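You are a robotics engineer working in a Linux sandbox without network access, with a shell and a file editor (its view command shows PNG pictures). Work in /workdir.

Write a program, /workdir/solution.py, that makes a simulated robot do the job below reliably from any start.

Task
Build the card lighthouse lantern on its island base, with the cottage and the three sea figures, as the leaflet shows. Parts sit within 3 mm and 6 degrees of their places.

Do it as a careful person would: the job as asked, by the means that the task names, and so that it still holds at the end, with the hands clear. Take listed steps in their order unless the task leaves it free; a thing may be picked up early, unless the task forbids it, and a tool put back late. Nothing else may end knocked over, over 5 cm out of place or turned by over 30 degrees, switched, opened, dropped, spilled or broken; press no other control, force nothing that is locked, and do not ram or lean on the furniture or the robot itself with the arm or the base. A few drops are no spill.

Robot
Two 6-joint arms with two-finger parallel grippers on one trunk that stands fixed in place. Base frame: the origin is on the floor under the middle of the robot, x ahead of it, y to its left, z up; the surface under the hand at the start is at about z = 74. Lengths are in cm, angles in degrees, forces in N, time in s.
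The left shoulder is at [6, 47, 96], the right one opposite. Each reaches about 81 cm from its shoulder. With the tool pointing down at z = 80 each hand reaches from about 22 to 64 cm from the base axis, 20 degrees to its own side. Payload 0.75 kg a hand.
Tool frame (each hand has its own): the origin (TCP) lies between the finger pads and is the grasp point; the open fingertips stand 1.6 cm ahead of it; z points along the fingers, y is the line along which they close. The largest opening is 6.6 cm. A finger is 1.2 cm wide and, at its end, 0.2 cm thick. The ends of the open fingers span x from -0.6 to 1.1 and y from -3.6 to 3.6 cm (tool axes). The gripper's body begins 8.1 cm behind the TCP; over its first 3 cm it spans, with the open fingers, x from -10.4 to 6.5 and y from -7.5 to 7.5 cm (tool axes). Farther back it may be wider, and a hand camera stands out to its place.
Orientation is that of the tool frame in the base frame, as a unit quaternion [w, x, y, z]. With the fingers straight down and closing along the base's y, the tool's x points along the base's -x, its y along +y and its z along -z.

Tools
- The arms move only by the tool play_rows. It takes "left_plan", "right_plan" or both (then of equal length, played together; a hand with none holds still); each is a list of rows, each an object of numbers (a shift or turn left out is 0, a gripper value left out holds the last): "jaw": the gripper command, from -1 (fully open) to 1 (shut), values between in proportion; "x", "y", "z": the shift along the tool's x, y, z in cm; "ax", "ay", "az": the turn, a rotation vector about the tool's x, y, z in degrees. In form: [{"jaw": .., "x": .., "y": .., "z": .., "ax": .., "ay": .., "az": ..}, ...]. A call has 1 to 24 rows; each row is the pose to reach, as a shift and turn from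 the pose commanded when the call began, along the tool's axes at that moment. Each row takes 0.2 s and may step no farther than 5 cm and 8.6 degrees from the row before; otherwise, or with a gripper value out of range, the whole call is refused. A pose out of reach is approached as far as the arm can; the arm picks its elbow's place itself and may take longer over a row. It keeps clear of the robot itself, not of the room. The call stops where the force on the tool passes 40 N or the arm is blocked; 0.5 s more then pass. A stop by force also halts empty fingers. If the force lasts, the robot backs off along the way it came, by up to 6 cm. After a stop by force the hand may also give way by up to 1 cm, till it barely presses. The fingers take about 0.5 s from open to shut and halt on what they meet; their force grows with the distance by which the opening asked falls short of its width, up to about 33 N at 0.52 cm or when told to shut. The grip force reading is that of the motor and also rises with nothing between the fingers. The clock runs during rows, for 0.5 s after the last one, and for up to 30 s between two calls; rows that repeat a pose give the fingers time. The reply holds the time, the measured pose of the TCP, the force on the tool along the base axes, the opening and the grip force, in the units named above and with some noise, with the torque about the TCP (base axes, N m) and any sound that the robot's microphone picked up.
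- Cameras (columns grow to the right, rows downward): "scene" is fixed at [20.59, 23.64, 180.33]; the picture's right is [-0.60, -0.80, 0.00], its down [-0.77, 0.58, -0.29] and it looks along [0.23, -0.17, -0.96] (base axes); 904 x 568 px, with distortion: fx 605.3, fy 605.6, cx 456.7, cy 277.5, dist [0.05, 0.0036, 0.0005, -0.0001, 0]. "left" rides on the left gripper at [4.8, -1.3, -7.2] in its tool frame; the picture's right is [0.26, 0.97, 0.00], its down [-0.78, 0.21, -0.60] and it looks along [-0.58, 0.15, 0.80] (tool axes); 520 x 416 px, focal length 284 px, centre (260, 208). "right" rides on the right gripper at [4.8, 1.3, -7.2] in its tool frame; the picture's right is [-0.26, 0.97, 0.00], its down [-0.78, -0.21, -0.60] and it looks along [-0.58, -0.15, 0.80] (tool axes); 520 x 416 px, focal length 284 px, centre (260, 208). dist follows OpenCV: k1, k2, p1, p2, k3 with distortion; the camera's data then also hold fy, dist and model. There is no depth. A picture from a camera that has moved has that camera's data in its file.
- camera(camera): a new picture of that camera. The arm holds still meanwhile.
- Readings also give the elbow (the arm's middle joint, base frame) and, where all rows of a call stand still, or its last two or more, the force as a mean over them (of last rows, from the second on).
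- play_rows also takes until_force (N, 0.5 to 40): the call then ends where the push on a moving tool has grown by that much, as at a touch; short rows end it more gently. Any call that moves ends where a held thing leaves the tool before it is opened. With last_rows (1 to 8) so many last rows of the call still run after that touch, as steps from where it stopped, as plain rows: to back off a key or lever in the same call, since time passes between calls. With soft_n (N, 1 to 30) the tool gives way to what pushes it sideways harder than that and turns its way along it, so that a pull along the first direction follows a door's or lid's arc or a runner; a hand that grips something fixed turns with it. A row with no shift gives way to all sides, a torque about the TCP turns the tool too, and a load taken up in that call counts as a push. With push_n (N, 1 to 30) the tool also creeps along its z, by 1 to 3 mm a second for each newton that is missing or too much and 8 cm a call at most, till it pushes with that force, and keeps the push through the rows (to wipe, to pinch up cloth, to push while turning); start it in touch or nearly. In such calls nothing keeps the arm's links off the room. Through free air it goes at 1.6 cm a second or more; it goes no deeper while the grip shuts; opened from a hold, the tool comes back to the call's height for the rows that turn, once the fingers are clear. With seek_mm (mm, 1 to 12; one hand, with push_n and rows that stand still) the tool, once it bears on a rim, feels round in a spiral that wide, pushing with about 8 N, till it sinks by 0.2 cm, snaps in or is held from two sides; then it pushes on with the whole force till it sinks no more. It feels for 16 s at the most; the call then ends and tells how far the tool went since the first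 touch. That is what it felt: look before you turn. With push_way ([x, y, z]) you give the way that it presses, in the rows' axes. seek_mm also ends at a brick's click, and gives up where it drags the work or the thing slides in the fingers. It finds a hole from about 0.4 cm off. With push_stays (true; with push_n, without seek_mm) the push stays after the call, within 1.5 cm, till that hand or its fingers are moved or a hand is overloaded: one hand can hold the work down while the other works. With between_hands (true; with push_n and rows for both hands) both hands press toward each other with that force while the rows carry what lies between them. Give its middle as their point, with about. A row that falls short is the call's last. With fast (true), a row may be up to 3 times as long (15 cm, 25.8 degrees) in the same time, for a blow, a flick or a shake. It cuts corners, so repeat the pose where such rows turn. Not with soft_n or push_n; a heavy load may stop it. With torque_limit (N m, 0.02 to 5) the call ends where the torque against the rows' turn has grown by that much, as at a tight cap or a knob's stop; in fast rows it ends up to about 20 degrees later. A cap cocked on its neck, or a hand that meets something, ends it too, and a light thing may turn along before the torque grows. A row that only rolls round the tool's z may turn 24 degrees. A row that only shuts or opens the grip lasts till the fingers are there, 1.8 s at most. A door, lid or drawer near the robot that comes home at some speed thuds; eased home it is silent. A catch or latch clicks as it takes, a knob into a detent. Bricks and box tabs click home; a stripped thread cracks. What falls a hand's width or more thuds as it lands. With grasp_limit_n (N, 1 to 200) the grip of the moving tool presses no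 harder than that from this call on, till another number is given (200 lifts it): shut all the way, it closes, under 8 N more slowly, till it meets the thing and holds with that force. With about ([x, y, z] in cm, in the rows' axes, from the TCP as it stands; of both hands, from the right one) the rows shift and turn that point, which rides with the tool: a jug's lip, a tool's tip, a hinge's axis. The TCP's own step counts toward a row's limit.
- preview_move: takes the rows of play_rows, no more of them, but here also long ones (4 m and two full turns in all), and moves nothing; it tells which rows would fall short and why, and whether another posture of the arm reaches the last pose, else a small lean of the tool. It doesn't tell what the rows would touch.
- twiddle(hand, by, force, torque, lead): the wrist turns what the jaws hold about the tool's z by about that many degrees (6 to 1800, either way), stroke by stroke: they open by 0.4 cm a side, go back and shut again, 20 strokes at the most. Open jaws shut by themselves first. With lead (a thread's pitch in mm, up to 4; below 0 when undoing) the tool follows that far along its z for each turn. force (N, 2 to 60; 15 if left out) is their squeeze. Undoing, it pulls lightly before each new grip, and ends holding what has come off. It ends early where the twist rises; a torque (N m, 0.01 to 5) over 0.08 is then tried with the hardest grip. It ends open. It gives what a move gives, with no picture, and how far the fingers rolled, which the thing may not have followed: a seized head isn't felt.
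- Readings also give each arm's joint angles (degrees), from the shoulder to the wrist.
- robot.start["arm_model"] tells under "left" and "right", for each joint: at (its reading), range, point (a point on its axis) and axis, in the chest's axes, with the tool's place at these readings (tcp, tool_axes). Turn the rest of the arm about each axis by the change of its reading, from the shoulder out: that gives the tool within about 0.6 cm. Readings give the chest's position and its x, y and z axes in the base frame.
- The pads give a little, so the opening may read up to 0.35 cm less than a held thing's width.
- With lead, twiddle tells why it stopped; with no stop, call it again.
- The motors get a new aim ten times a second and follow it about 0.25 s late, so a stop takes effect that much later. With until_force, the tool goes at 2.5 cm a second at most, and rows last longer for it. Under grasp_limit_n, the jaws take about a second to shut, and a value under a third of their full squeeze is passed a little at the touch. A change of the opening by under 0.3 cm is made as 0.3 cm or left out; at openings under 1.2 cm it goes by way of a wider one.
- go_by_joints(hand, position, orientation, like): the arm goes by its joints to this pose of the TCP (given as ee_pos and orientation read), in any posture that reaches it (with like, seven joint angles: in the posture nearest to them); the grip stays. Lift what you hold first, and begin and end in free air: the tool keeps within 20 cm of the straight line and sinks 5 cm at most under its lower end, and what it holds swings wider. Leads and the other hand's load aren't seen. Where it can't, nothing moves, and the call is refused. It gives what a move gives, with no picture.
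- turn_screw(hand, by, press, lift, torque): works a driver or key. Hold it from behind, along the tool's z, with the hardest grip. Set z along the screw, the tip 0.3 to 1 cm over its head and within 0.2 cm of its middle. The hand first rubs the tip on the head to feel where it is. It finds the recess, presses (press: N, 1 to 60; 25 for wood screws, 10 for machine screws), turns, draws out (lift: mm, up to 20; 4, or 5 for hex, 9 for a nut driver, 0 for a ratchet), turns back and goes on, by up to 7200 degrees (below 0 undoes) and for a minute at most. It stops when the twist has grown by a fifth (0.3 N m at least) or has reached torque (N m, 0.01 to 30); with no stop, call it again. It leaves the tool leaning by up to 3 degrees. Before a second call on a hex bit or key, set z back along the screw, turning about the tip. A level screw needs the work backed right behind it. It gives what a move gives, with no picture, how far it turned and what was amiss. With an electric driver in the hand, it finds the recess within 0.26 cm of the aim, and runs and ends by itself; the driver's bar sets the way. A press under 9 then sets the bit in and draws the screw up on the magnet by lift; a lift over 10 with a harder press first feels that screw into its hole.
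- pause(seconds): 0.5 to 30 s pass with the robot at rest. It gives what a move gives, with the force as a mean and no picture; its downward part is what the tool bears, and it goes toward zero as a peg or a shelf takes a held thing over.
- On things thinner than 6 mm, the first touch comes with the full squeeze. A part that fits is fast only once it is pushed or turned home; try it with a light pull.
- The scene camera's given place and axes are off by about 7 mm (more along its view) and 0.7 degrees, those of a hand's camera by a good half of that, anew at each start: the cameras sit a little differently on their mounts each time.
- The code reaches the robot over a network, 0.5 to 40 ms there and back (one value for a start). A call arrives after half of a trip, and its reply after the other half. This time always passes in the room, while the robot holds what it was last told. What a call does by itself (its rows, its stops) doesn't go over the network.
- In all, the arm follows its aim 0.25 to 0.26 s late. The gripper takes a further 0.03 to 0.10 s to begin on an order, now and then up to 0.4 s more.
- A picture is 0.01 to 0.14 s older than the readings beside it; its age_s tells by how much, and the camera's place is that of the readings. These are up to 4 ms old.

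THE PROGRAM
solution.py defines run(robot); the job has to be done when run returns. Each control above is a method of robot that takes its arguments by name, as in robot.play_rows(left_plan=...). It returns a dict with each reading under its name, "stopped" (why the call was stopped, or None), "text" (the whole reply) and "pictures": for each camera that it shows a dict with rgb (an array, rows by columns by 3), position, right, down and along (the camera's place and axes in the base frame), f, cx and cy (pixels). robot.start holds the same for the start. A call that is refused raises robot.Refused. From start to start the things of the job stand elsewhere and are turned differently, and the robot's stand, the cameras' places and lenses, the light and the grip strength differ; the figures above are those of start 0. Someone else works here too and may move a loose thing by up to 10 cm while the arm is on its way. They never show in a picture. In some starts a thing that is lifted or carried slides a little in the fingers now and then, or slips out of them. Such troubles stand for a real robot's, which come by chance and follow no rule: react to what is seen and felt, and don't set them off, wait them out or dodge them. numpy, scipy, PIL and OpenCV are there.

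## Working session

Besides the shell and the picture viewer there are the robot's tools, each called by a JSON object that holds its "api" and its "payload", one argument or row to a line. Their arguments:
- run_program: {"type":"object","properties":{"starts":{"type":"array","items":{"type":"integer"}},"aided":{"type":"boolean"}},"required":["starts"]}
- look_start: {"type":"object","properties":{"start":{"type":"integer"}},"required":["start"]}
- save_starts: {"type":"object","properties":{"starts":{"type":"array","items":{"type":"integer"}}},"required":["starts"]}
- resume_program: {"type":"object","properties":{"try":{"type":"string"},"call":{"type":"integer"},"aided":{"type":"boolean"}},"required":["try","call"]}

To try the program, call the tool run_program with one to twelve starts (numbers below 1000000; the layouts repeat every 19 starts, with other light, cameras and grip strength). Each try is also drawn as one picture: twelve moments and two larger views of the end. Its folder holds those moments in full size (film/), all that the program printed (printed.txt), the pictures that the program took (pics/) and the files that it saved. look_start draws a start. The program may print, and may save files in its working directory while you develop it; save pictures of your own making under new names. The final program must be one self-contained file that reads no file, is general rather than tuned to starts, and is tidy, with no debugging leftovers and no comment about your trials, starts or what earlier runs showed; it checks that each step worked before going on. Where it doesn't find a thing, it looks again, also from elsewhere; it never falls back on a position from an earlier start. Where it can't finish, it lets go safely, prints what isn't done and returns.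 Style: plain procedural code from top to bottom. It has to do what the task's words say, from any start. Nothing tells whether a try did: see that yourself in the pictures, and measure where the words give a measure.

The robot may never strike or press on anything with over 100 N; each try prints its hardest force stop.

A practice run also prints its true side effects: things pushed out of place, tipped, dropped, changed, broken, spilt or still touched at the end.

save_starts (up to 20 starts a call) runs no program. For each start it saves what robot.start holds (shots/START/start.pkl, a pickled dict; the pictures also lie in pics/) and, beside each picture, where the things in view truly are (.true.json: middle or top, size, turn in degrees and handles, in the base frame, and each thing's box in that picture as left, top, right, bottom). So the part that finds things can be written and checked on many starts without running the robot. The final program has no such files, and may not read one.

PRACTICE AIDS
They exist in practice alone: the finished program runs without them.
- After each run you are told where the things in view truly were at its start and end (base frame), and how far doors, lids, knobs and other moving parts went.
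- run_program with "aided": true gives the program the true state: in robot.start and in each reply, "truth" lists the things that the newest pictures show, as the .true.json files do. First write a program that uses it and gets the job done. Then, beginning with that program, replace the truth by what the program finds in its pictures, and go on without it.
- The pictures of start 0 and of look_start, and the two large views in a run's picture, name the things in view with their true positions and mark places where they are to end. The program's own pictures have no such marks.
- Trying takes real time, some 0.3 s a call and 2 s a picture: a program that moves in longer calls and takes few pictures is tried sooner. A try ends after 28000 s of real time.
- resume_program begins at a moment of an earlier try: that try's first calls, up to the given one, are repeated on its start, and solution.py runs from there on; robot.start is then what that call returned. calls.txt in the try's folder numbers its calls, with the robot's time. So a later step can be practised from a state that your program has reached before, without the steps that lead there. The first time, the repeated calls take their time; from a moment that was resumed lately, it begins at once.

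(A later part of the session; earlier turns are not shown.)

```bash
cd /workdir; cat dev/p7_work.py
```

```text
# ---------------------------------------------------------------- taking and leaving

def holding(hand):
    width = GRIPS[kind_of(hand['load'])][0]
    return max(width - .6, .035) < hand['opening'] < width + .3


def hover(hand, T, height):
    """The pose, so far out of a grip, from which the nimble joints alone bring the tool down to pose T."""
    q = posture_for(hand, T)
    return true_tool(hand, q + nimble_step(hand, q, height * way_out(T), apply(T, CONTACT)))


def approach(hand, name, grip):
    """Look at a part from close by and bring the open fingers round it. Returns the tool's pose on the part."""
    kind = kind_of(name)
    pieces, points = pieces_of(loose_opening(kind)), clutter(standing(name))
    hold = inv(things[name]['pose']) @ best_spin(hand, kind, things[name]['pose'], grip, pieces, points, 4)[1]
    T = things[name]['pose'] @ hold
    hand['failures'].append(T)
    way, focus = way_out(T), pose(CONTACT)
    wide = min(clearance(pose(h * way) @ T, pieces_of(WIDEST), points) for h in (0, 4)) > .7
    opening = WIDEST if wide else loose_opening(kind)
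    if opening < hand['opening']:
        set_jaws(hand, opening)
    travel(hand, posture_for(hand, pose(4 * way - 3 * T[:3, 2]) @ T))
    set_jaws(hand, opening)
    for attempt in range(3):
        view, planned = look(hand), T
        if not (confirm([view], name) or sight(view, name, faint=True)):
            forget(name)
            discover(view)
            give_up(f'the {kind} is not where it was')
        review(view)
        T = things[name]['pose'] @ hold if name in things else pose()
        if world['leads'] or norm(gap(T, planned) / np.repeat([2, 12], 3)) > 1:
            hand['failures'].pop()
            give_up(f'things by the {kind} are not where they were')
        if attempt and norm(astray(hand, hover(hand, T, 2.6), focus)) < .5:
            break
        steer(hand, hover(hand, T, 2.6), focus, .2, way)
    tolerance = np.array((.2, .07, .2) if kind in CARDS else (.15, .12, .15))
    for height in (1.7, .8, 0, 0, 0):
        point = apply(hand['tool'], CONTACT)
        ease(hand, apply(T, CONTACT) + height * way - point, point)
        note('   descent', astray(hand, pose(height * way) @ T, focus))  #DBG
        if norm(astray(hand, T, focus) / tolerance) < 1:
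            break
    return hold


def take(hand, name, grip):
    """Grip a part and lift it."""
    kind, hold = kind_of(name), approach(hand, name, grip)
    miss = gap(inv(hand['tool']) @ things[name]['pose'] @ hold @ pose(CONTACT), pose(CONTACT))
    note('  grasp miss', miss, truth(name))  #DBG
    if norm(miss[:3]) > .6:
        give_up(f'the hand did not reach the {kind}')
    set_jaws(hand, 0, 200 if kind in CARDS else 10)
    hand.update(load=name, target=(None, None, False),
                grip=pose(CONTACT + miss[:3] * (1, 0, 1), miss[3:] * Y) @ pose(-CONTACT) @ inv(hold))
    note('  gripped', name, hand['opening'])  #DBG
    if not holding(hand):
        doubt(name, .3, 5)
        let_go(hand)
        give_up(f'the {kind} was not gripped')
    if things[name].pop('racked', False):
        world['empty holders'].append((holder_of(kind), things[name]['pose'], None))
    believe(name, hand['tool'] @ hand['grip'], .02, .3)
    doubt_grip(hand)
    if not half_in(name):
        creep(hand, 3.5 * Z, foot(hand))
    hand['failures'].clear()


def foot(hand):
    return things[hand['load']]['pose'][:3, 3]


def neighbours(name, T):
    """The two gables or parts of the tower that are nearest to a pose."""
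    distances = {part: norm(middle(part) - T[:3, 3]) for part in filter(seated, GABLES + ROUND) if part != name}
    return sorted((part for part in distances if distances[part] < 6.5), key=distances.get)[:2]


def insight(hand, tool, name, fixed):
    """How much a picture from this pose of a hand tells about a part's place against fixed things."""
    view, bodies = dict(hand['lens'], pose=tool @ hand['mount']), scenery(hand, tool)
    spread = np.zeros((6, 6))
    for names in ([name], fixed):
        points, _, normals, _ = outline(view, [b for b in bodies if b['name'] in names],
                                        [b for b in bodies if b['name'] not in names], 6, np.array([-2., 2.]))
        J = np.einsum('ni,nij->nj', normals, flow(view, points, things[name]['pose'][:3, 3]))
        spread += inv(J.T @ J + inv(spread_of(.5, 5)))
    return inv(spread + spread_of(.01, .2))


def post_watch(hand, name, T):
    """Bring the free hand's camera to where it best sees a part meet its place, the tool at pose T.

    Returns the hands that watch.
    """
    far, spot = other(hand), (T @ hand['grip'])[:3, 3]
    sweep = np.vstack([arm_points(hand, posture_for(hand, raised(T, h)), pieces_now(hand)) for h in (0, 4, 8)])
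    fixed = ['island'] + neighbours(name, T @ hand['grip'])
    for distances, leans in (((17, 21, 26), (5, 20, 35)), ((26, 33), (20, 35, 50))):
        hand['tool'] = raised(T, 1)
        things[name]['pose'] = hand['tool'] @ hand['grip']
        own, options = insight(hand, hand['tool'], name, fixed), []
        for cost, tool in vantages(far, spot + 1.5 * Z, distances, leans, sweep)[:40]:
            spread = inv(own + insight(far, tool, name, fixed))
            blur = np.sqrt(np.trace(spread[:3, :3]) + np.trace(spread[3:5, 3:5]) * .05 ** 2)
            options.append((cost + 40 * blur, tool))
        refresh()
        for cost, tool in sorted(options, key=lambda option: option[0])[:4]:
            path = route(far, posture_for(far, tool))
            note('  watch', cost, tool[:3, 3] - spot, path and len(path))  #DBG
            if path:
                drive(far, path)
                widen(far)
                return [hand, far]
    park(far)
    widen(far)
    return [hand, far]


def watch(eyes, name, faint=False):
    """Look at a part, and at what it joins, with these hands."""
    views = [look(hand) for hand in eyes]
    for part in neighbours(name, things[name]['pose']):
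        for view in views:
            sight(view, part)
    return confirm(views, name, faint)


def check_load(eyes):
    """Make sure of how the part lies in the hand: it may have slid."""
    hand = eyes[0]
    for attempt, scale in enumerate((4, 8, 8)):
        if holding(hand) and watch(eyes, hand['load'], faint=attempt == 2):
            return
        doubt_grip(hand, scale)
    give_up(f"the {kind_of(hand['load'])} is not seen in the hand")


def check_support(eyes, name):
    """Make sure that the part which is to bear the held one is still there."""
    views = [look(hand) for hand in eyes]
    if not any(sight(view, name) for view in views) and any(vanished(view, name) for view in views):
        if confirm(views, name) is False:
            forget(name)
            give_up(f'the {name} has left its place')


def doubt_gables(name):
    """A wall or the roof may have tipped the gables, mostly both alike, within the play of their slots."""
    if name in WALLS + ('roof',):
        alike = np.zeros(len(world['spread']))
        for gable in filter(seated, GABLES):
            doubt(gable, 0, (0, .7, 0))
            alike[ROWS[gable]][3:] = 1.3 * things['island']['pose'][:3, 0] @ things[gable]['pose'][:3, :3]
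        world['spread'] += np.outer(alike, alike)


def aim(hand, height):
    """The pose of the tool that has the held part so high over its place.

    The ribs under the roof have to pass between the gables' tips before they can draw them upright.
    """
    support, place, _ = hand['target']
    if hand['load'] == 'roof' and height > .5:
        place = pose(sum(apply(off_seat(name), 7 * Z)[0] for name in filter(seated, GABLES)) / 2 * Y) @ place
    return raised(things[support]['pose'] @ place @ inv(hand['grip']), height)


def miss(hand, height):
    """The way from the held part to so high over its place."""
    return (aim(hand, height) @ hand['grip'])[:3, 3] - foot(hand)


def stir(hand, height, level, rounds):
    """Circle waist and wrist about the held part's place, so that from a rim it slips down to a level."""
    J, centre, drift = leverage(hand, foot(hand))[:2, [0, 4]], hand['command'], np.zeros(2)
    for k in range(6 * rounds):
        drift = np.clip(drift + .3 * np.linalg.solve(J.T @ J + .002 * np.eye(2), J.T @ miss(hand, height)[:2]), -.6, .6)
        phase = np.radians(60 * k)
        waist, wrist = drift + (1 + k / 16) * np.array([.5 * np.sin(phase), -.8 * np.cos(phase)])
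        glide(hand, centre + (waist, 0, 0, 0, wrist, 0))
        note('    stir', k, miss(hand, height))  #DBG
        if foot(hand)[2] < level:
            break
    return foot(hand)[2] < level


def lower(hand, height, guided=True, rounds=2):
    """Whether the held part goes down, lowered in short steps straight at its place or on the shoulder's arc."""
    while miss(hand, height)[2] < -.14:
        way = miss(hand, height)
        drop = way[2] / np.ceil(-way[2] / .9)
        level = foot(hand)[2] + drop + .13
        ease(hand, np.r_[way[:2], drop] if guided else drop * slant(hand, foot(hand)), foot(hand))
        note('  lowered' if guided else '  dipped', hand['load'], miss(hand, height))  #DBG
        if guided and miss(hand, height)[2] > -.25:
            break
        if foot(hand)[2] > level and not stir(hand, height, level, rounds):
            return False
    return True


def line_up(hand, gate, lead):
    """Ease the held part on to the arc along which the shoulder will lower it to a height, by a lead above that."""
    for _ in range(4):
        arc = slant(hand, foot(hand))
        way = miss(hand, gate) + lead * arc
        note('  lining', hand['load'], way - way[2] * arc, way[2])  #DBG
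        if norm(way - way[2] * arc) < .06 and abs(way[2]) < .25:
            break
        ease(hand, way, foot(hand))


def poise(eyes, place):
    """Hold the part over the mouth of its place, on the arc along which the shoulder will lower it there.

    A wrist that leans gives a little on the way down, so a figure's arc crosses its slot slightly higher up.
    """
    hand, kind = eyes[0], kind_of(eyes[0]['load'])
    tolerance, higher = (.045, .045, .22) if kind in CARDS else (.06, .06, .22), .15 * (kind in FIGURE_SLOTS)
    for _ in range(5):
        check_load(eyes)
        q = posture_for(hand, aim(hand, place['entry'] + higher))
        q[1] += (place['lead'] - higher) / leverage(hand, foot(hand))[2, 1]
        if norm(q - np.clip(q, LOWEST, HIGHEST)) > 1:
            give_up(f'the {kind} has turned in the hand')
        frame = pose(foot(hand))
        frame[:3, 2] = slant(hand, foot(hand))
        T, focus = true_tool(hand, q), inv(hand['tool']) @ frame
        note('  seen', hand['load'], astray(hand, T, focus), gap(T, hand['tool'])[3:], truth(hand['load']))  #DBG
        if norm(astray(hand, T, focus) / tolerance) < 1.3:
            return
        steer(hand, T, focus, tolerance)


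def enter(eyes, place):
    """Bring the held part into the mouth of its place."""
    hand = eyes[0]
    rounds = 4 if kind_of(hand['load']) in CARDS else 2 if hand['load'] in ROUND else 1
    for _ in range(4):
        poise(eyes, place)
        for lead in np.arange(place['lead'], .4, -.8)[1:]:
            line_up(hand, place['entry'], lead)
        if lower(hand, max(place['entry'] - .35, 0), False, rounds):
            return
        ease(hand, miss(hand, place['entry'] + place['lead'] + .5)[2] * slant(hand, foot(hand)), foot(hand))
        doubt_grip(hand)
        doubt_gables(hand['load'])
    give_up(f"the {kind_of(hand['load'])} does not go in")


def interlock(eyes):
    """Bring the notches of the held wall down over the gables. Raised far, it would draw them out."""
    hand = eyes[0]
    lower(hand, NOTCH + .7)
    for _ in range(4):
        watch(eyes, hand['load'])
        note('  straddling', miss(hand, NOTCH), truth(hand['load']))  #DBG
        if miss(hand, NOTCH)[2] > .6:
            break
        line_up(hand, NOTCH, min(-miss(hand, NOTCH)[2], .6))
        if lower(hand, NOTCH - .65, False, 1):
            break
        ease(hand, .4 * slant(hand, foot(hand)), foot(hand))
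        doubt_grip(hand, 2)


def plumb(hand):
    """The joints have play: draw the held part, and with it those below, straight over its place on the island."""
    for _ in range(3):
        way = ((things['island']['pose'] @ SEATS[hand['load']]['pose'])[:3, 3] - foot(hand)) * (1, 1, 0)
        note('  plumb', hand['load'], way)  #DBG
        if norm(way) < .1:
            break
        ease(hand, way, foot(hand))
    for name in filter(seated, ROUND):
        doubt(name, (.06, .06, 0), 0)


def choose_place(hand, places):
    """The first of some places that the held part can be put in, with the tool's pose there and the drop left.

    If there is none, the part is set down as it is held.
    """
    kind = kind_of(hand['load'])
    pieces, points = pieces_of(loose_opening(kind)), clutter(standing())
    for place in places:
        options = [(*best_spin(hand, kind, raised(place['pose'], drop), inv(hand['grip']), pieces, points,
                               place['clear'] - drop), drop) for drop in place['drops']]
        cost, T, drop = min(options, key=lambda option: option[0] + .2 * option[2])
        if cost < np.inf:
            return place, T, drop
    put_down(hand)
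    give_up(f'the {kind} was held askew')


def second_looks(eyes, name):
    """Look at a part as the hands stand, then from other places. Yields each time whether it has been seen."""
    seen = watch(eyes, name)
    yield seen
    for hand in hands.values():
        for _, T in vantages(hand, middle(name), (19, 25), (30, 15, 45))[:1]:
            travel(hand, posture_for(hand, T))
            widen(hand)
            seen = watch([hand], name) or seen
            yield seen


def off_seat(name):
    """A part's pose in the frame of its seat."""
    return inv(seat_of(name)['pose']) @ things[name]['pose']


def half_in(name):
    """Whether a part is a wall that stands between the gables, where it may only go down."""
    return name in WALLS and norm(off_seat(name)[:2, 3]) < 1 and off_seat(name)[2, 3] < NOTCH + .7


def sits(name, limit):
    """Whether a part is within a limit of its seat, upright and, unless it is round, square to it."""
    offset = off_seat(name)
    square = name in ROUND or abs(offset[1, 0]) < .095
    return square and norm(offset[:3, 3]) < limit and angle(offset[:3, 2], Z) < 5.5


def verify(eyes, name, T, final=True):
    """Make sure that a part is to be seen about pose T and, if that is final, that it sits in its seat.

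    A roof that is only a little off may have a rib outside a gable, so the limit is closer at its first try.
    A wall is half hidden and easily misjudged, so it gets a second round of looks.
    """
    limit = world['first limits'].pop(name, .28) if final else np.inf
    for first_eyes in (eyes, []) if name in WALLS else (eyes,):
        believe(name, T, .15, 3)
        for seen in second_looks(first_eyes, name):
            note('  left', name, seen, off_seat(name)[:3, 3], angle(off_seat(name)[:3, 2], Z), off_seat(name)[1, 0], truth(name))  #DBG
            if seen and (not final or sits(name, limit)):
                things[name].update(seated=final, score=2)
                return
    things[name]['seated'] = False
    if not seen:
        forget(name)
    give_up(f'the {kind_of(name)} is not where it was put')


def check_place(hand, eyes, name):
    """Make sure that a part which has left a hand is in the place that it was meant for."""
    support, target, final = hand['target']
    doubt_gables(name)
    verify(eyes, name, things[support]['pose'] @ target, final)
    if final and name in ROUND:
        pin(name, things[support]['pose'] @ target, (.05, .05, .015), (.2, .2, 90))


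def trace(hand):
    """Look for a part that has slipped from a hand: in its place if it was over that, or else where it was held."""
    name, (support, target, _) = hand['load'], hand['target']
    over = support in things and norm((things[support]['pose'] @ target)[:2, 3] - foot(hand)[:2]) < 2
    let_go(hand)
    if over:
        return check_place(hand, [hand, other(hand)], name)
    doubt(name, .5, 8)
    if not confirm([look(hand), look(other(hand))], name):
        forget(name)


def leave(hand, places):
    """Lower the held part into a place, let go and see whether it sits there."""
    name, (place, T, drop) = hand['load'], choose_place(hand, places)
    target = inv(things[place['support']]['pose']) @ raised(T, -drop) @ hand['grip']
    hand['target'] = place['support'], target, place['final']
    if half_in(name):
        eyes = post_watch(hand, name, T)
    else:
        travel(hand, posture_for(hand, aim(hand, place['clear'] + .5)))
        doubt_grip(hand)
        eyes = post_watch(hand, name, T)
        come_in(hand, aim(hand, place['clear']))
        if place['support'] != 'island':
            check_support(eyes, place['support'])
        enter(eyes, place)
    if name in WALLS and place['final']:
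        interlock(eyes)
    lower(hand, drop)
    doubt_gables(name)
    if watch(eyes, name) and miss(hand, drop)[2] < -.25:
        lower(hand, drop)
    if place['final'] and kind_of(name) not in CARDS:
        plumb(hand)
    note('  in', name, miss(hand, drop), hand['q'], truth(name))  #DBG
    let_go(hand)
    check_place(hand, eyes, name)


def put_down(hand):
    """Set the held part down on the mat just as it is held. A wall between the gables stays there."""
    name, pieces, points = hand['load'], pieces_now(hand), clutter(standing())
    if half_in(name):
        return let_go(hand)
    options = []
    for spot in free_spots(standing()):
        for yaw in range(0, 360, 30):
            T = pose(spot, yaw * Z) @ pose(-middle(name)) @ hand['tool']
            T = raised(T, MAT + .2 - (apply(T, pieces['points'])[:, 2] - pieces['margins']).min())
            options.append((awkwardness(hand, T, pieces, points, 4), T))
    cost, T = min(options, key=lambda option: option[0])
    if cost == np.inf:
        give_up(f'there is no room to put the {kind_of(name)} down')
    travel(hand, posture_for(hand, raised(T, 4)))
    come_in(hand, T)
    let_go(hand)
    forget(name)


def let_go(hand):
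    name, hand['load'] = hand['load'], None
    set_jaws(hand, loose_opening(kind_of(name)))
    creep(hand, 4 * way_out(hand['tool']), apply(hand['tool'], CONTACT))
    widen(hand)
```

```bash
cd /workdir; grep -n "" runs/035_start206/log.txt | sed -n 830,880p | grep -v -E " PIC " | cut -c1-170; grep -n -E "left (gable|wall)" runs/035_start206/log.txt | cut -c1-200; grep -n -A22 "^SEATS" dev/p1b_dims.py dev/p5_plan.py dev/p4_belief.py | cut -c1-170 | head -50; grep -n -i -B1 -A14 "def roof" dev/p1*.py
```

```text
830:430|514|919     stir 1 [-0.09 -0.36 -0.45]
831:431|515|921     stir 2 [0.00 -0.09 -0.48]
832:432|516|924     stir 3 [0.03 0.19 -0.46]
833:433|516|926     stir 4 [-0.02 0.32 -0.40]
834:434|517|929     stir 5 [-0.33 -0.03 -0.48]
835:435|518|931     ease [0.00 -0.76 0.00 0.00 0.00 0.00] [0.02 0.51 -0.15 0.20 0.11 -0.01]
837:436|518|931   sight right island 0.93 271 [0.00 0.01 0.01 0.01 -0.15 -0.01] sd [0.03 0.03 0.03 0.11 0.11 0.10]
839:437|518|933   sight left island 0.95 368 [0.03 -0.01 0.01 -0.01 -0.00 0.04] sd [0.02 0.03 0.02 0.08 0.08 0.09]
840:437|518|933   sight left gable a 0.82 101 [0.03 -0.00 0.01 0.10 -0.01 0.02] sd [0.01 0.10 0.02 1.64 0.12 0.13]
841:437|518|933   sight right roof 0.78 100 [0.01 0.07 0.07 -1.75 -0.01 -0.47] sd [0.13 0.05 0.12 1.52 2.51 1.52]
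842:437|518|933   sight left roof 0.78 68 [0.01 0.00 -0.07 0.16 -0.87 0.02] sd [0.03 0.03 0.06 0.37 0.35 0.35]
843:437|518|933   seen roof [-0.28 -0.07 -0.03] [0.94 0.49 0.70] ([55.2, -6.9, 84.2], 89.0, 2)
844:440|522|937    steer [0.06 -0.00 -0.23] [0.03 -0.01 -0.13 -0.14 0.14 -0.03]
845:443|526|940    steer [-0.08 -0.01 -0.08] [0.00 -0.04 -0.03 0.01 0.14 -0.01]
846:446|530|944    steer [-0.01 0.03 -0.02] [0.01 -0.05 0.01 0.03 0.08 -0.03]
848:447|530|944   sight right island 0.86 222 [0.01 -0.00 -0.04 -0.02 -0.10 -0.05] sd [0.04 0.04 0.03 0.13 0.13 0.12]
850:448|530|945   sight left island 0.95 370 [-0.03 0.00 -0.02 0.03 0.04 -0.04] sd [0.02 0.03 0.02 0.08 0.08 0.09]
851:448|530|945   sight left gable a 0.80 96 [0.01 -0.01 0.00 0.18 -0.02 0.01] sd [0.01 0.06 0.02 0.86 0.11 0.13]
852:448|530|945   sight left gable b 0.67 10 [-0.00 0.01 -0.00 -0.12 -0.00 0.00] sd [0.02 0.13 0.02 2.09 0.18 0.13]
853:448|530|945   sight right roof 0.80 103 [-0.00 0.00 0.04 -0.53 0.34 -0.08] sd [0.01 0.01 0.03 0.29 0.28 0.28]
854:448|530|945   sight left roof 0.83 70 [-0.02 -0.00 -0.07 0.07 -0.42 0.10] sd [0.03 0.03 0.03 0.25 0.25 0.24]
855:448|530|945   seen roof [-0.00 0.02 0.00] [0.26 -0.01 0.07] ([54.9, -7.1, 84.1], 90.0, 1)
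856:449|531|947     ease [-0.00 0.73 0.00 0.00 -0.00 0.00] [-0.01 -0.05 0.01 -0.14 -0.08 0.01]
857:449|531|947   dipped roof [-0.02 0.09 -0.08]
858:450|532|948     ease [-0.00 0.85 0.00 0.00 -0.50 0.00] [0.00 -0.17 -0.04 0.12 0.07 -0.09]
859:450|532|948   lowered roof [0.02 -0.05 -0.18]
861:451|532|949   sight right island 0.93 288 [0.01 -0.01 -0.05 0.10 -0.13 -0.02] sd [0.03 0.03 0.03 0.12 0.12 0.11]
863:452|532|951   sight left island 0.96 373 [-0.00 -0.00 0.00 -0.01 -0.00 -0.02] sd [0.02 0.03 0.02 0.08 0.08 0.08]
864:452|532|951   sight left gable a 0.84 66 [0.01 -0.00 -0.00 0.01 -0.02 -0.00] sd [0.01 0.10 0.02 1.63 0.12 0.13]
865:452|532|951   sight right roof 0.79 101 [-0.00 -0.00 0.04 -0.37 0.32 -0.03] sd [0.01 0.01 0.02 0.21 0.20 0.20]
866:452|532|951   sight left roof 0.75 58 [0.00 -0.00 -0.06 0.21 -0.25 -0.00] sd [0.03 0.03 0.03 0.21 0.21 0.20]
867:452|532|951   plumb roof [0.03 -0.06 -0.00]
868:452|532|951   in roof [0.03 -0.06 -0.18] [45.94 51.56 51.21 -20.96 60.93 -129.98] ([54.8, -7.1, 82.7], 90.0, 1)
870:456|538|957   sight right island 0.98 401 [0.03 0.05 0.00 0.11 0.28 0.06] sd [0.05 0.05 0.04 0.15 0.15 0.14]
872:457|538|958   sight left island 0.95 371 [0.01 0.01 0.01 -0.05 -0.05 -0.04] sd [0.02 0.03 0.02 0.08 0.08 0.08]
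873:457|538|958   sight left gable a 0.84 60 [0.02 -0.00 0.00 0.07 -0.02 0.01] sd [0.01 0.11 0.02 1.73 0.12 0.13]
874:457|538|958   sight right roof 0.76 94 [0.08 0.22 -0.27 -0.17 0.11 -0.01] sd [0.20 0.20 0.15 3.00 3.00 3.00]
875:457|538|958   sight left roof 0.82 75 [-0.02 -0.04 0.22 -0.00 -0.32 0.02] sd [0.03 0.04 0.08 0.43 0.39 0.39]
876:457|538|958   left roof True [0.07 0.17 -0.01] 0.29 0.00 ([55.0, -7.1, 82.6], 90.0, 0)
877:457|538|959 PLAN drum1 0.37 left 30.00 True [54.72 3.48 76.47]
878:458|541|961 travel left [-17.06 38.05 82.12 8.07 89.83 12.43] 3
880:461|548|965   sight left island 0.50 53 [0.03 0.09 -0.08 0.07 -0.01 0.04] sd [0.22 0.11 0.21 0.28 0.28 0.27]
17:5|6|68   sight left gable a 0.89 131 [0.02 -0.02 -0.01 -0.22 -0.04 0.01] sd [0.58 0.41 0.07 0.51 1.01 2.13]
153:39|102|259   sight left gable a 0.89 143 [-0.03 -0.03 -0.15 -0.32 0.03 0.15] sd [0.06 0.05 0.13 0.42 1.04 0.46]
165:56|122|279   sight left gable a 0.88 153 [-0.03 -0.01 -0.02 -0.18 -0.08 0.11] sd [0.03 0.04 0.04 0.31 0.43 0.34]
185:68|130|297   sight left gable a 0.86 137 [-0.03 -0.00 -0.02 -0.03 -0.01 0.00] sd [0.02 0.03 0.03 0.26 0.32 0.30]
192:73|136|303   sight left gable a 0.86 143 [-0.03 0.00 0.02 0.00 0.02 0.08] sd [0.04 0.03 0.11 0.40 1.12 0.42]
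193:73|136|303   left gable a True [-0.03 0.03 0.02] 0.37 -0.00 ([54.9, -4.5, 79.1], -180.0, 90)
229:94|176|344   sight left gable a 0.74 133 [-0.02 -0.01 -0.00 0.02 -0.21 0.05] sd [0.02 0.03 0.03 0.31 0.39 0.35]
231:94|176|344   sight left gable b 0.90 132 [-0.03 0.00 -0.20 -0.02 -0.32 0.10] sd [0.04 0.04 0.13 0.37 0.88 0.46]
240:102|184|354   sight left gable a 0.72 132 [-0.02 -0.00 -0.00 0.07 -0.19 0.05] sd [0.02 0.02 0.02 0.26 0.28 0.28]
242:102|184|354   sight left gable b 0.88 88 [-0.03 -0.01 -0.02 0.01 -0.27 0.08] sd [0.02 0.03 0.03 0.28 0.42 0.34]
253:106|187|360   sight left gable a 0.76 142 [-0.01 0.00 0.01 0.07 -0.12 0.06] sd [0.02 0.02 0.02 0.22 0.22 0.24]
255:106|187|360   sight left gable b 0.92 79 [-0.01 -0.00 -0.01 0.00 -0.06 0.01] sd [0.02 0.03 0.03 0.25 0.35 0.30]
262:111|193|367   sight left gable b 0.95 77 [-0.03 -0.01 0.01 -0.01 -0.36 0.06] sd [0.04 0.03 0.12 0.41 1.27 0.45]
263:111|193|367   left gable b True [0.03 -0.00 0.00] 0.15 -0.00 ([54.9, -9.9, 79.1], 180.0, 90)
295:134|233|408   sight left gable b 0.72 120 [0.00 -0.00 -0.01 -0.05 -0.10 -0.05] sd [0.04 0.03 0.04 0.41 0.63 0.45]
297:134|233|408   sight left gable a 0.89 118 [-0.00 -0.00 -0.01 0.06 0.00 -0.03] sd [0.02 0.02 0.02 0.22 0.22 0.23]
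299:134|233|409   sight left wall a 0.76 162 [0.00 0.02 -0.03 0.32 -0.03 0.00] sd [0.04 0.08 0.08 0.57 0.37 0.36]
308:142|242|418   sight left gable a 0.86 114 [0.00 -0.01 0.01 0.04 0.01 0.03] sd [0.02 0.02 0.02 0.19 0.19 0.19]
309:142|242|419   sight left gable b 0.69 122 [-0.00 -0.01 -0.01 -0.09 0.08 0.06] sd [0.03 0.02 0.03 0.34 0.55 0.35]
311:142|242|419   sight left wall a 0.75 145 [0.01 -0.00 -0.01 0.07 -0.01 0.03] sd [0.03 0.03 0.03 0.31 0.27 0.26]
324:147|245|425   sight left gable b 0.81 130 [-0.00 -0.01 -0.01 -0.08 0.03 0.07] sd [0.03 0.02 0.03 0.28 0.35 0.26]
326:147|245|425   sight left gable a 0.87 104 [0.00 -0.00 0.00 0.08 -0.00 -0.00] sd [0.02 0.01 0.02 0.17 0.18 0.17]
328:147|245|426   sight left wall a 0.67 86 [0.02 0.02 -0.00 0.04 -0.01 0.04] sd [0.02 0.03 0.03 0.25 0.23 0.22]
349:156|252|443   sight left gable a 0.87 97 [0.00 0.05 0.00 -0.78 0.00 0.08] sd [0.02 0.04 0.02 0.57 0.17 0.16]
351:156|252|443   sight left gable b 0.82 117 [0.00 -0.00 0.00 -0.40 0.06 0.08] sd [0.02 0.02 0.02 0.34 0.26 0.20]
353:156|252|443   sight left wall a 0.74 89 [0.01 0.01 -0.02 0.05 -0.04 0.06] sd [0.02 0.02 0.03 0.23 0.21 0.20]
359:161|258|451   sight left gable b 0.73 104 [-0.01 -0.10 -0.01 1.56 -0.03 0.05] sd [0.02 0.09 0.02 1.50 0.25 0.19]
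361:161|258|451   sight left gable a 0.89 98 [-0.00 -0.00 -0.00 0.28 -0.01 0.07] sd [0.02 0.03 0.02 0.38 0.16 0.15]
363:161|258|452   sight left wall a 0.72 67 [0.01 -0.01 -0.01 0.39 -0.06 0.27] sd [0.03 0.11 0.11 2.04 0.56 0.58]
364:161|258|452   left wall a True [0.12 -0.01 0.01] 0.17 -0.01 ([56.9, -7.2, 78.5], 90.0, 90)
394:182|291|487   sight left gable b 0.81 100 [-0.00 -0.00 -0.01 -0.00 -0.00 -0.04] sd [0.03 0.02 0.03 0.29 0.25 0.19]
396:182|291|487   sight left gable a 0.91 102 [-0.00 -0.01 -0.01 0.11 -0.00 0.05] sd [0.03 0.02 0.02 0.22 0.17 0.16]
398:182|291|487   sight left wall b 0.76 154 [0.01 0.00 -0.05 0.51 0.02 0.11] sd [0.04 0.07 0.11 0.92 0.37 0.38]
407:190|299|497   sight left gable a 0.86 78 [-0.00 -0.01 -0.01 0.06 0.00 0.09] sd [0.02 0.02 0.02 0.18 0.16 0.15]
409:190|299|497   sight left gable b 0.78 83 [-0.00 -0.00 0.00 -0.04 -0.01 -0.00] sd [0.03 0.02 0.02 0.22 0.23 0.17]
411:190|299|497   sight left wall b 0.76 157 [0.01 -0.01 -0.01 0.15 0.01 0.07] sd [0.03 0.03 0.03 0.36 0.28 0.27]
425:196|303|506   sight left gable a 0.68 37 [0.02 0.06 -0.00 -0.08 -0.00 -0.11] sd [0.02 0.02 0.02 0.17 0.15 0.14]
427:196|303|506   sight left gable b 0.81 53 [0.02 0.03 0.01 -0.10 0.02 -0.03] sd [0.02 0.02 0.02 0.20 0.22 0.16]
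429:196|303|506   sight left wall b 0.76 119 [0.02 0.05 0.01 0.11 -0.00 0.04] sd [0.03 0.02 0.03 0.29 0.24 0.23]
453:212|314|543   sight left gable b 0.65 38 [0.06 0.10 -0.01 -0.06 -0.02 -0.11] sd [0.02 0.02 0.02 0.20 0.22 0.16]
455:212|314|543   sight left gable a 0.69 42 [0.01 0.03 0.01 -0.03 -0.01 -0.08] sd [0.02 0.02 0.02 0.17 0.15 0.14]
457:212|314|543   sight left wall b 0.80 130 [0.01 0.05 -0.07 -0.09 0.07 0.10] sd [0.03 0.07 0.10 0.84 0.34 0.35]
480:222|321|563   sight left gable a 0.96 85 [0.01 0.06 -0.01 -0.16 -0.02 -0.16] sd [0.02 0.08 0.02 1.30 0.15 0.14]
482:222|321|563   sight left gable b 0.74 45 [0.02 0.04 -0.01 -0.21 0.01 -0.03] sd [0.02 0.02 0.02 0.28 0.19 0.15]
484:222|321|564   sight left wall b 0.75 102 [0.00 -0.00 0.01 0.01 0.05 0.03] sd [0.03 0.03 0.03 0.41 0.28 0.27]
491:227|328|573   sight left gable b 0.85 74 [0.01 0.02 -0.00 0.02 -0.03 -0.12] sd [0.02 0.02 0.02 0.31 0.19 0.14]
493:227|328|573   sight left gable a 0.89 81 [0.01 0.02 -0.00 0.21 -0.02 -0.13] sd [0.02 0.02 0.02 0.33 0.14 0.13]
495:227|328|573   sight left wall b 0.76 104 [0.01 0.05 -0.01 0.27 0.01 0.17] sd [0.03 0.11 0.13 2.32 0.51 0.50]
496:227|328|573   left wall b True [-0.03 0.08 0.04] 0.41 -0.00 ([53.0, -7.1, 78.5], -90.0, 91)
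530:247|362|607   sight left gable b 0.96 53 [0.03 0.00 -0.02 -0.00 0.01 0.04] sd [0.02 0.03 0.03 0.25 0.19 0.16]
531:247|362|608   sight left gable a 0.81 99 [0.05 0.00 0.02 0.01 -0.01 0.01] sd [0.01 0.03 0.02 0.26 0.15 0.14]
541:255|371|617   sight left gable a 0.80 97 [0.04 0.00 0.01 0.02 -0.02 0.02] sd [0.01 0.03 0.02 0.25 0.14 0.14]
558:265|377|638   sight left gable a 0.83 103 [0.03 -0.02 0.01 0.26 -0.02 0.00] sd [0.01 0.10 0.02 1.50 0.14 0.13]
568:273|385|647   sight left gable a 0.80 99 [0.03 -0.00 0.01 0.07 -0.02 0.01] sd [0.01 0.05 0.02 0.82 0.13 0.13]
569:273|385|647   sight left gable b 0.61 10 [0.00 0.00 -0.00 -0.05 -0.00 0.00] sd [0.02 0.07 0.02 1.09 0.18 0.14]
586:283|392|668   sight left gable a 0.85 105 [0.03 -0.04 0.01 0.67 -0.04 0.03] sd [0.01 0.10 0.02 1.62 0.13 0.13]
587:283|392|668   sight left gable b 0.91 21 [-0.01 0.03 -0.02 -0.55 -0.02 -0.00] sd [0.02 0.09 0.02 1.50 0.18 0.13]
596:288|397|675   sight left gable a 0.83 93 [0.04 0.00 0.01 0.04 -0.01 0.02] sd [0.01 0.06 0.02 0.86 0.13 0.13]
613:298|404|697   sight left gable a 0.79 90 [0.03 -0.01 0.01 0.24 -0.02 0.02] sd [0.01 0.10 0.02 1.63 0.13 0.13]
614:298|404|697   sight left gable b 0.90 20 [-0.01 0.04 -0.02 -0.70 -0.01 -0.01] sd [0.02 0.11 0.02 1.73 0.18 0.13]
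623:303|408|703   sight left gable a 0.79 91 [0.02 -0.02 0.02 0.31 -0.02 0.02] sd [0.01 0.06 0.02 0.89 0.13 0.13]
624:303|408|703   sight left gable b 0.79 13 [-0.01 0.01 -0.01 -0.17 -0.01 -0.01] sd [0.02 0.10 0.02 1.53 0.18 0.13]
646:319|423|732   sight left gable a 0.86 120 [0.03 -0.01 0.01 0.22 -0.01 0.03] sd [0.02 0.10 0.02 1.64 0.13 0.13]
647:319|423|732   sight left gable b 0.95 38 [-0.02 -0.05 0.00 0.78 -0.06 -0.02] sd [0.02 0.12 0.02 1.83 0.18 0.14]
656:324|428|738   sight left gable a 0.80 98 [0.03 -0.01 0.02 0.17 -0.03 0.02] sd [0.01 0.05 0.02 0.80 0.13 0.13]
675:335|435|760   sight left gable a 0.78 98 [0.03 0.02 0.03 -0.18 -0.01 0.03] sd [0.01 0.10 0.02 1.61 0.13 0.13]
685:343|443|769   sight left gable a 0.83 104 [0.02 0.00 0.02 0.06 -0.04 0.02] sd [0.01 0.06 0.02 0.85 0.12 0.13]
702:353|450|790   sight left gable a 0.84 106 [0.03 0.01 0.01 -0.03 -0.07 0.03] sd [0.01 0.10 0.02 1.61 0.13 0.13]
711:358|454|796   sight left gable a 0.77 109 [0.02 -0.00 0.02 0.14 -0.05 0.02] sd [0.01 0.05 0.02 0.81 0.12 0.13]
728:368|461|816   sight left gable a 0.85 118 [0.02 0.01 0.02 0.05 -0.03 0.03] sd [0.01 0.10 0.02 1.61 0.12 0.13]
738:376|469|826   sight left gable a 0.75 91 [0.02 0.01 0.01 -0.10 -0.00 0.01] sd [0.01 0.05 0.02 0.78 0.12 0.13]
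760:392|484|854   sight left gable a 0.80 87 [0.02 -0.01 0.02 0.21 -0.00 0.02] sd [0.02 0.10 0.02 1.60 0.12 0.13]
761:392|484|854   sight left gable b 1.00 37 [-0.02 -0.06 -0.00 0.99 -0.06 -0.02] sd [0.02 0.14 0.02 2.29 0.18 0.14]
770:397|489|860   sight left gable a 0.78 87 [0.02 -0.00 0.01 0.08 -0.01 0.02] sd [0.01 0.06 0.02 0.88 0.12 0.13]
787:407|495|880   sight left gable a 0.81 98 [0.01 -0.01 0.00 0.29 -0.03 0.01] sd [0.01 0.10 0.02 1.63 0.12 0.13]
788:407|495|880   sight left gable b 0.71 12 [0.01 0.02 -0.01 -0.37 0.00 0.01] sd [0.02 0.11 0.02 1.77 0.18 0.13]
797:412|500|888   sight left gable a 0.81 98 [0.01 -0.00 0.00 0.07 -0.03 0.01] sd [0.01 0.06 0.02 0.89 0.12 0.13]
814:422|507|907   sight left gable a 0.83 92 [0.02 0.01 0.02 -0.07 0.02 0.02] sd [0.01 0.10 0.02 1.64 0.12 0.13]
823:427|511|913   sight left gable a 0.80 88 [0.01 0.00 0.01 -0.00 0.00 0.01] sd [0.01 0.06 0.02 0.91 0.12 0.13]
840:437|518|933   sight left gable a 0.82 101 [0.03 -0.00 0.01 0.10 -0.01 0.02] sd [0.01 0.10 0.02 1.64 0.12 0.13]
851:448|530|945   sight left gable a 0.80 96 [0.01 -0.01 0.00 0.18 -0.02 0.01] sd [0.01 0.06 0.02 0.86 0.11 0.13]
852:448|530|945   sight left gable b 0.67 10 [-0.00 0.01 -0.00 -0.12 -0.00 0.00] sd [0.02 0.13 0.02 2.09 0.18 0.13]
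864:452|532|951   sight left gable a 0.84 66 [0.01 -0.00 -0.00 0.01 -0.02 -0.00] sd [0.01 0.10 0.02 1.63 0.12 0.13]
873:457|538|958   sight left gable a 0.84 60 [0.02 -0.00 0.00 0.07 -0.02 0.01] sd [0.01 0.11 0.02 1.73 0.12 0.13]
1822:994|1235|1789   sight left gable a 0.78 18 [0.00 -0.06 -0.01 0.51 -0.02 0.03] sd [0.04 0.07 0.03 0.96 0.16 0.17]
1823:994|1235|1789   sight left gable b 0.77 27 [0.00 -0.01 -0.01 0.40 -0.03 -0.02] sd [0.04 0.15 0.03 2.46 0.21 0.17]
dev/p1b_dims.py-104-
dev/p1b_dims.py:105:def roof_faces():
dev/p1b_dims.py-106-    c, ridge, (eave_x, eave_z) = ROOF['chimney'], ROOF['ridge'], ROOF['eave']
dev/p1b_dims.py-107-    section = mirrored([(ROOF['half'], 0), (eave_x, eave_z), (0, ridge)]) + [(0, ROOF['rise'])]
dev/p1b_dims.py-108-    ends = [[(u, y, v) for u, v in section] for y in (-ROOF['length'], ROOF['length'])]
dev/p1b_dims.py-109-    foot = [(x, y, ridge + .005 - abs(x) * (ridge - eave_z) / eave_x)
dev/p1b_dims.py-110-            for x, y in ((-c, -c), (0, -c), (c, -c), (c, c), (0, c), (-c, c))]
dev/p1b_dims.py-111-    head = [(x, y, ROOF['top']) for x, y, _ in foot]
dev/p1b_dims.py-112-    return prism(*ends, 'navy') + band(foot, head, 'red') + flat(head, 'red')
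dev/p1b_dims.py-113-
dev/p1b_dims.py-114-
dev/p1b_dims.py-115-def window(u, v):
dev/p1b_dims.py-116-    panes = [(u + a, v + b) for a in (-.245, .245) for b in (-.255, .255)]
dev/p1b_dims.py-117-    return [(oblong(u - .54, u + .54, v - .56, v + .56), 'frame')] + [
dev/p1b_dims.py-118-        (oblong(a - .21, a + .21, b - .22, b + .22), 'pane') for a, b in panes]
dev/p1b_dims.py-119-
```

```bash
cd /workdir; for f in runs/03[0-5]_start*/log.txt; do n=$(grep -c "dipped roof" $f); s=$(awk '/PLAN roof/{p=1} /PLAN drum/{p=0} p&&/stir/{c++} END{print c+0}' $f); echo -n "$(basename $(dirname $f) | sed 's/start//'):$n/$s "; done; echo; cat dev/p1b_dims.py
```

```text
030_57:0/0 030_58:1/0 030_62:1/0 030_64:1/3 030_65:0/0 030_69:1/1 030_70:1/0 030_72:1/3 030_73:1/0 030_75:1/0 031_114:4/20 031_122:1/0 031_133:1/1 031_141:1/0 031_57:1/0 031_65:1/1 032_152:0/0 032_155:1/0 032_160:1/1 032_161:1/2 032_162:2/1 032_164:1/0 032_165:6/25 032_168:1/0 032_171:1/1 032_179:1/0 033_153:1/0 033_154:1/1 033_156:0/0 033_157:1/0 033_158:1/0 033_159:1/0 033_163:1/0 033_166:1/2 034_152:1/0 034_159:1/0 034_167:1/0 034_169:0/0 034_170:1/0 034_172:1/0 034_173:1/0 034_174:2/12 035_200:1/2 035_201:1/1 035_202:1/7 035_203:1/1 035_204:4/14 035_205:1/1 035_206:13/66 035_207:1/0 035_208:1/0 035_209:1/0 
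# Heights over the floor, and the robot's own beam.
TABLE, MAT = 74., 74.9
BEAM = dict(front=18.8, top=84.2)

# The island with its holding corners, mat and leaflet, from the middle of its underside; x is away from the figures.
DECK = 1.56
ISLAND = (6.65, 12.05)
CORNER = dict(inner=.03, outer=.73, length=2.2, height=.73)
MAT_EDGES = (-20.47, 11.4, -32.92, 32.93)
LEAFLET = dict(x=13.6, dx=12.4, y0=-21.3, y1=21.3, z0=-.8, z1=26.5)
SPIGOT = (2.2, 6.22)
GABLE_SLOTS = ((2.38, -2.44), (2.38, -7.96))
FIGURE_SLOTS = dict(whale=(-4.615, 7.615), seahorse=(-4.615, 0.), boat=(-4.615, -7.615))
COAST = [(6.65, 10.12), (5.75, 10.77), (4.56, 10.84), (4.11, 11.24), (3.36, 11.58), (2.63, 11.63), (1.88, 11.36),
         (1.1, 10.8), (.2, 10.78), (-.46, 10.5), (-1.04, 9.82), (-1.42, 9.01), (-1.75, 7.35), (-1.81, 5.93),
         (-2.16, 4.77), (-2.45, 2.66), (-2.46, 1.22), (-2.17, -1.62), (-2.29, -4.87), (-2.16, -6.38), (-1.93, -7.37),
         (-1.52, -8.33), (-.79, -9.31), (0, -10.69), (.48, -11.18), (1.08, -11.49), (1.89, -11.45), (2.92, -10.83),
         (3.41, -11.15), (3.89, -11.43), (4.7, -11.48), (5.31, -11.22), (6.07, -10.26), (6.65, -9.)]

# The tower: the drums' radii and common measures, then sections as (radius, height).
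DRUMS = (3., 2.8, 2.6, 2.4, 2.2)
DRUM = dict(height=2.6, spigot=.6, taper=.184, shoulder=.415, rim=.36)
GALLERY_DECK, GLAZING_TOP, DOME_PLUG = .92, 3.95, .55
GALLERY = [(0, .65), (1.65, .65), (1.65, 0), (2.05, 0), (2.83, .73), (2.83, GALLERY_DECK), (1.665, GALLERY_DECK),
           (1.665, 1.37), (1.52, 1.51), (1.275, 1.51), (1.275, GALLERY_DECK), (0, GALLERY_DECK)]
LIGHT = [(0, 0), (1.09, 0), (1.2, .11), (1.2, 1.95), (0, 1.95)]
FLAME = [(.25, 1.955), (.39, 2.26), (.25, 2.82), (0, 3.1)]
DOME = [(0, 0), (1.51, 0), (1.64, .13), (1.64, DOME_PLUG), (2.3, DOME_PLUG), (2.3, 1.38), (.31, 2.85), (.47, 3.41),
        (.32, 3.77), (0, 3.77)]

# The cottage and the figures: outlines as (across, up), of gable and wall one half only.
ROOF = dict(half=3.26, rise=2.55, eave=(3.35, .13), ridge=2.82, length=4.14, chimney=.705, top=4.98)
GABLE = [(1.22, 0), (1.3, .1), (1.3, 1), (2.79, 1), (2.79, 5), (2.2, 5.46), (2.14, 5.35), (2.14, 2.97), (1.86, 2.97),
         (1.85, 5.4), (1.55, 5.96), (0, 7.17)]
WALL = [(2.52, 0), (2.62, .4), (2.62, 2), (2.89, 2), (2.89, .4), (3., 0), (3.61, 0), (3.61, 4)]
TAB = [(-1.6, 1), (-1.3, 1), (-1.3, .1), (-1.22, 0), (1.22, 0), (1.3, .1), (1.3, 1), (1.6, 1)]
WHALE = [(3.02, 4.22), (-1.97, 4.6), (-2.61, 2.78), (-2.52, 2.07)]
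SEAHORSE = [(1.34, 4.17), (.86, 5.85), (.36, 6.3), (-.4, 6.34), (-1.59, 5.26)]
BOAT = [(2.58, 2.57), (.35, 6.24), (.1, 6.34), (-.75, 6.07), (-2.28, 2.48)]
WHALE_PRINT = [(-2.5, 2.7), (-2.3, 2.1), (-1.7, 1.65), (-.7, 1.45), (.9, 1.57), (1.85, 2.05), (2.25, 2.8), (2.18, 3.4),
               (2.8, 4.1), (2.05, 3.88), (1.4, 4.12), (1.98, 3.4), (1.65, 2.8), (.95, 2.62), (.3, 2.9), (-.5, 3.55),
               (-1.3, 3.76), (-2.1, 3.45)]
SEAHORSE_PRINT = [(.5, 2.), (.65, 3.4), (.5, 4.4), (.85, 5.2), (.45, 6.05), (-.35, 6.15), (-1.35, 5.25), (-1.3, 5.05),
                  (-.4, 5.4), (.05, 5.2), (-.55, 4.4), (-.68, 3.8), (-.4, 3.1), (.15, 2.4)]
BOAT_PRINT = [(-2.15, 2.43), (-1.62, 1.55), (1.62, 1.55), (2.38, 2.43), (.18, 2.43), (.18, 6.1), (.02, 6.1),
              (.02, 2.43)]

# The gripper in the tool's frame: a finger's sections at tip and root, its knuckle, and boxes round the body.
FINGER = [(-.122, .848, .012, .2, 1.54), (-2.102, 1.956, .551, 2.636, -4.)]
KNUCKLE = dict(x=2.55, z=-5.82, radius=.8, y0=.585, y1=2.8)
PALM = [(-2.2, 2.2, -7.6, 7.6, -10., -7.3), (-3.4, 3.4, -7.6, 7.6, -10.6, -9.6), (-10.4, -3., -2.3, 2.3, -13.8, -8.6),
        (2., 6.5, -2.5, 2.5, -9.4, -7.), (-3.6, 3., -3., 3., -23., -10.)]


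def slot_faces(T):
    """A slot with its bevelled mouth. The face painted 'hole' cuts it out of the deck."""
    loops = [level(oblong(-width, width, -length, length), z) for width, length, z in (
        (.225, 1.44, DECK + .009), (.225, 1.44, DECK - .05), (.125, 1.34, DECK - .15), (.125, 1.34, .1))]
    faces = flat(loops[0], 'hole') + flat(loops[3], 'slot')
    for k, paint in enumerate(('slot', 'tan', 'slot')):
        faces += band(loops[k], loops[k + 1], paint)
    return moved(faces, T)


def spigot_profile(radius, z):
    top = z + DRUM['spigot']
    return [(radius, z, 'tan'), (radius, top - .14, 'tan'), (radius - .15, top, 'tan'), (0, top, 'tan')]


def island_faces():
    (a, b), coast = ISLAND, np.array(COAST)
    beach = coast + .13 * unit(np.roll(coast, -1, 0) - np.roll(coast, 1, 0))[:, ::-1] * [-1, 1]
    beach[[0, -1], 0] = a
    faces = block(-a, a, -b, b, 0, DECK, 'side', 'sea')
    faces += flat(level(coast, DECK + .003), 'foam') + flat(level(beach, DECK + .006), 'sand')
    faces += moved(lathe(spigot_profile(DRUMS[0] - .4, DECK)), pose((*SPIGOT, 0)))
    for spot in GABLE_SLOTS:
        faces += slot_faces(pose((*spot, 0), 90 * Z))
    for spot in FIGURE_SLOTS.values():
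        faces += slot_faces(pose((*spot, 0)))
    inner, outer, length, height = CORNER.values()
    angled = ((inner, inner), (-length, inner), (-length, outer), (outer, outer), (outer, -length), (inner, -length))
    for sx in (-1, 1):
        for sy in (-1, 1):
            corner = [(sx * (a + u), sy * (b + v)) for u, v in angled]
            faces += band(level(corner, 0), level(corner, height), 'wood') + flat(level(corner, height), 'wood')
    return faces


def drum_faces(radius, paint):
    inner, top, height = radius - DRUM['rim'], radius - DRUM['taper'], DRUM['height']
    spigot = top - DRUM['shoulder']
    return lathe([(0, 2.2, ''), (inner - .15, 2.2, 'lining'), (inner, 0, 'lining'), (radius, 0, 'lining'),
                  (top, height, paint), (spigot, height, paint)] + spigot_profile(spigot, height)[1:])


def painted(profile, paint):
    return lathe([(r, z, paint) for r, z in profile])


def hoop(r0, r1, z0, z1, paint):
    return painted(oblong(r0, r1, z0, z1) + [(r0, z0)], paint)


def roof_faces():
    c, ridge, (eave_x, eave_z) = ROOF['chimney'], ROOF['ridge'], ROOF['eave']
    section = mirrored([(ROOF['half'], 0), (eave_x, eave_z), (0, ridge)]) + [(0, ROOF['rise'])]
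    ends = [[(u, y, v) for u, v in section] for y in (-ROOF['length'], ROOF['length'])]
    foot = [(x, y, ridge + .005 - abs(x) * (ridge - eave_z) / eave_x)
            for x, y in ((-c, -c), (0, -c), (c, -c), (c, c), (0, c), (-c, c))]
    head = [(x, y, ROOF['top']) for x, y, _ in foot]
    return prism(*ends, 'navy') + band(foot, head, 'red') + flat(head, 'red')


def window(u, v):
    panes = [(u + a, v + b) for a in (-.245, .245) for b in (-.255, .255)]
    return [(oblong(u - .54, u + .54, v - .56, v + .56), 'frame')] + [
        (oblong(a - .21, a + .21, b - .22, b + .22), 'pane') for a, b in panes]


def finger_faces(side):
    tip, root = [level(oblong(x0, x1, side * y0, side * y1), z) for x0, x1, y0, y1, z in FINGER]
    return flat(tip, 'finger') + band(tip, root, 'finger')


def knuckle_faces(side):
    x, z, radius, y0, y1 = KNUCKLE.values()
    bow = [(x + radius * np.cos(a), z + radius * np.sin(a)) for a in np.radians(np.arange(-90, 91, 30))]
    section = [(-2.12, -4.), (-3.1, -7.3), (1.7, -7.3)] + bow + [(1.9, -4.)]
    return prism(*[[(u, side * y, v) for u, v in section] for y in (y0, y1)], 'finger')


def leaflet_faces():
    x, dx, y0, y1, z0, z1 = LEAFLET.values()
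    return flat([(x, y0, z0), (x, y1, z0), (x + dx, y1, z1), (x + dx, y0, z1)], 'paper')


SHAPES = dict(
    table=mesh(flat(level(oblong(24, 110, -70, 90), TABLE), 'table'), 2.),
    mat=mesh(block(*MAT_EDGES, TABLE - MAT, 0, 'wood', 'mat'), .4),
    leaflet=mesh(leaflet_faces(), .4),
    island=mesh(island_faces()),
    **{f'drum{k + 1}': mesh(drum_faces(radius, ('red', 'white')[k % 2])) for k, radius in enumerate(DRUMS)},
    gallery=mesh(painted(GALLERY, 'navy') + hoop(2.586, 2.84, 1.8, 1.97, 'white')),
    light=mesh(painted(LIGHT, 'yellow') + painted(FLAME, 'orange')),
    glazing=mesh(hoop(1.69, 1.995, 0, .74, 'navy') + hoop(1.69, 1.995, 3.2, GLAZING_TOP, 'navy')),
    dome=mesh(painted(DOME, 'red')),
    roof=mesh(roof_faces()),
    gable=mesh(card(mirrored(GABLE), 'gable', 'gable', window(0, 3.96))),
    wall=mesh(card(mirrored(WALL), 'wall', 'wall',
                   window(-1.65, 2.11) + window(1.65, 2.11) + [(oblong(-.61, .61, .01, 2.65), 'brick')])),
    whale=mesh(card(TAB + WHALE, 'pale', 'lining', [(WHALE_PRINT, 'whale')])),
    seahorse=mesh(card(TAB + SEAHORSE, 'ochre', 'lining', [(SEAHORSE_PRINT, 'amber')])),
    boat=mesh(card(TAB + BOAT, 'sail', 'lining', [(BOAT_PRINT, 'brick')])),
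    holder=mesh(block(-.857, .857, -1.9, 1.9, 0, .9, 'wood')),
    long_holder=mesh(block(-.857, .857, -4.2, 4.2, 0, .9, 'wood')),
    palm=mesh([face for box in PALM for face in block(*box, 'finger')]),
    finger_a=mesh(finger_faces(1)),
    finger_b=mesh(finger_faces(-1)),
    knuckle_a=mesh(knuckle_faces(1)),
    knuckle_b=mesh(knuckle_faces(-1)))
```

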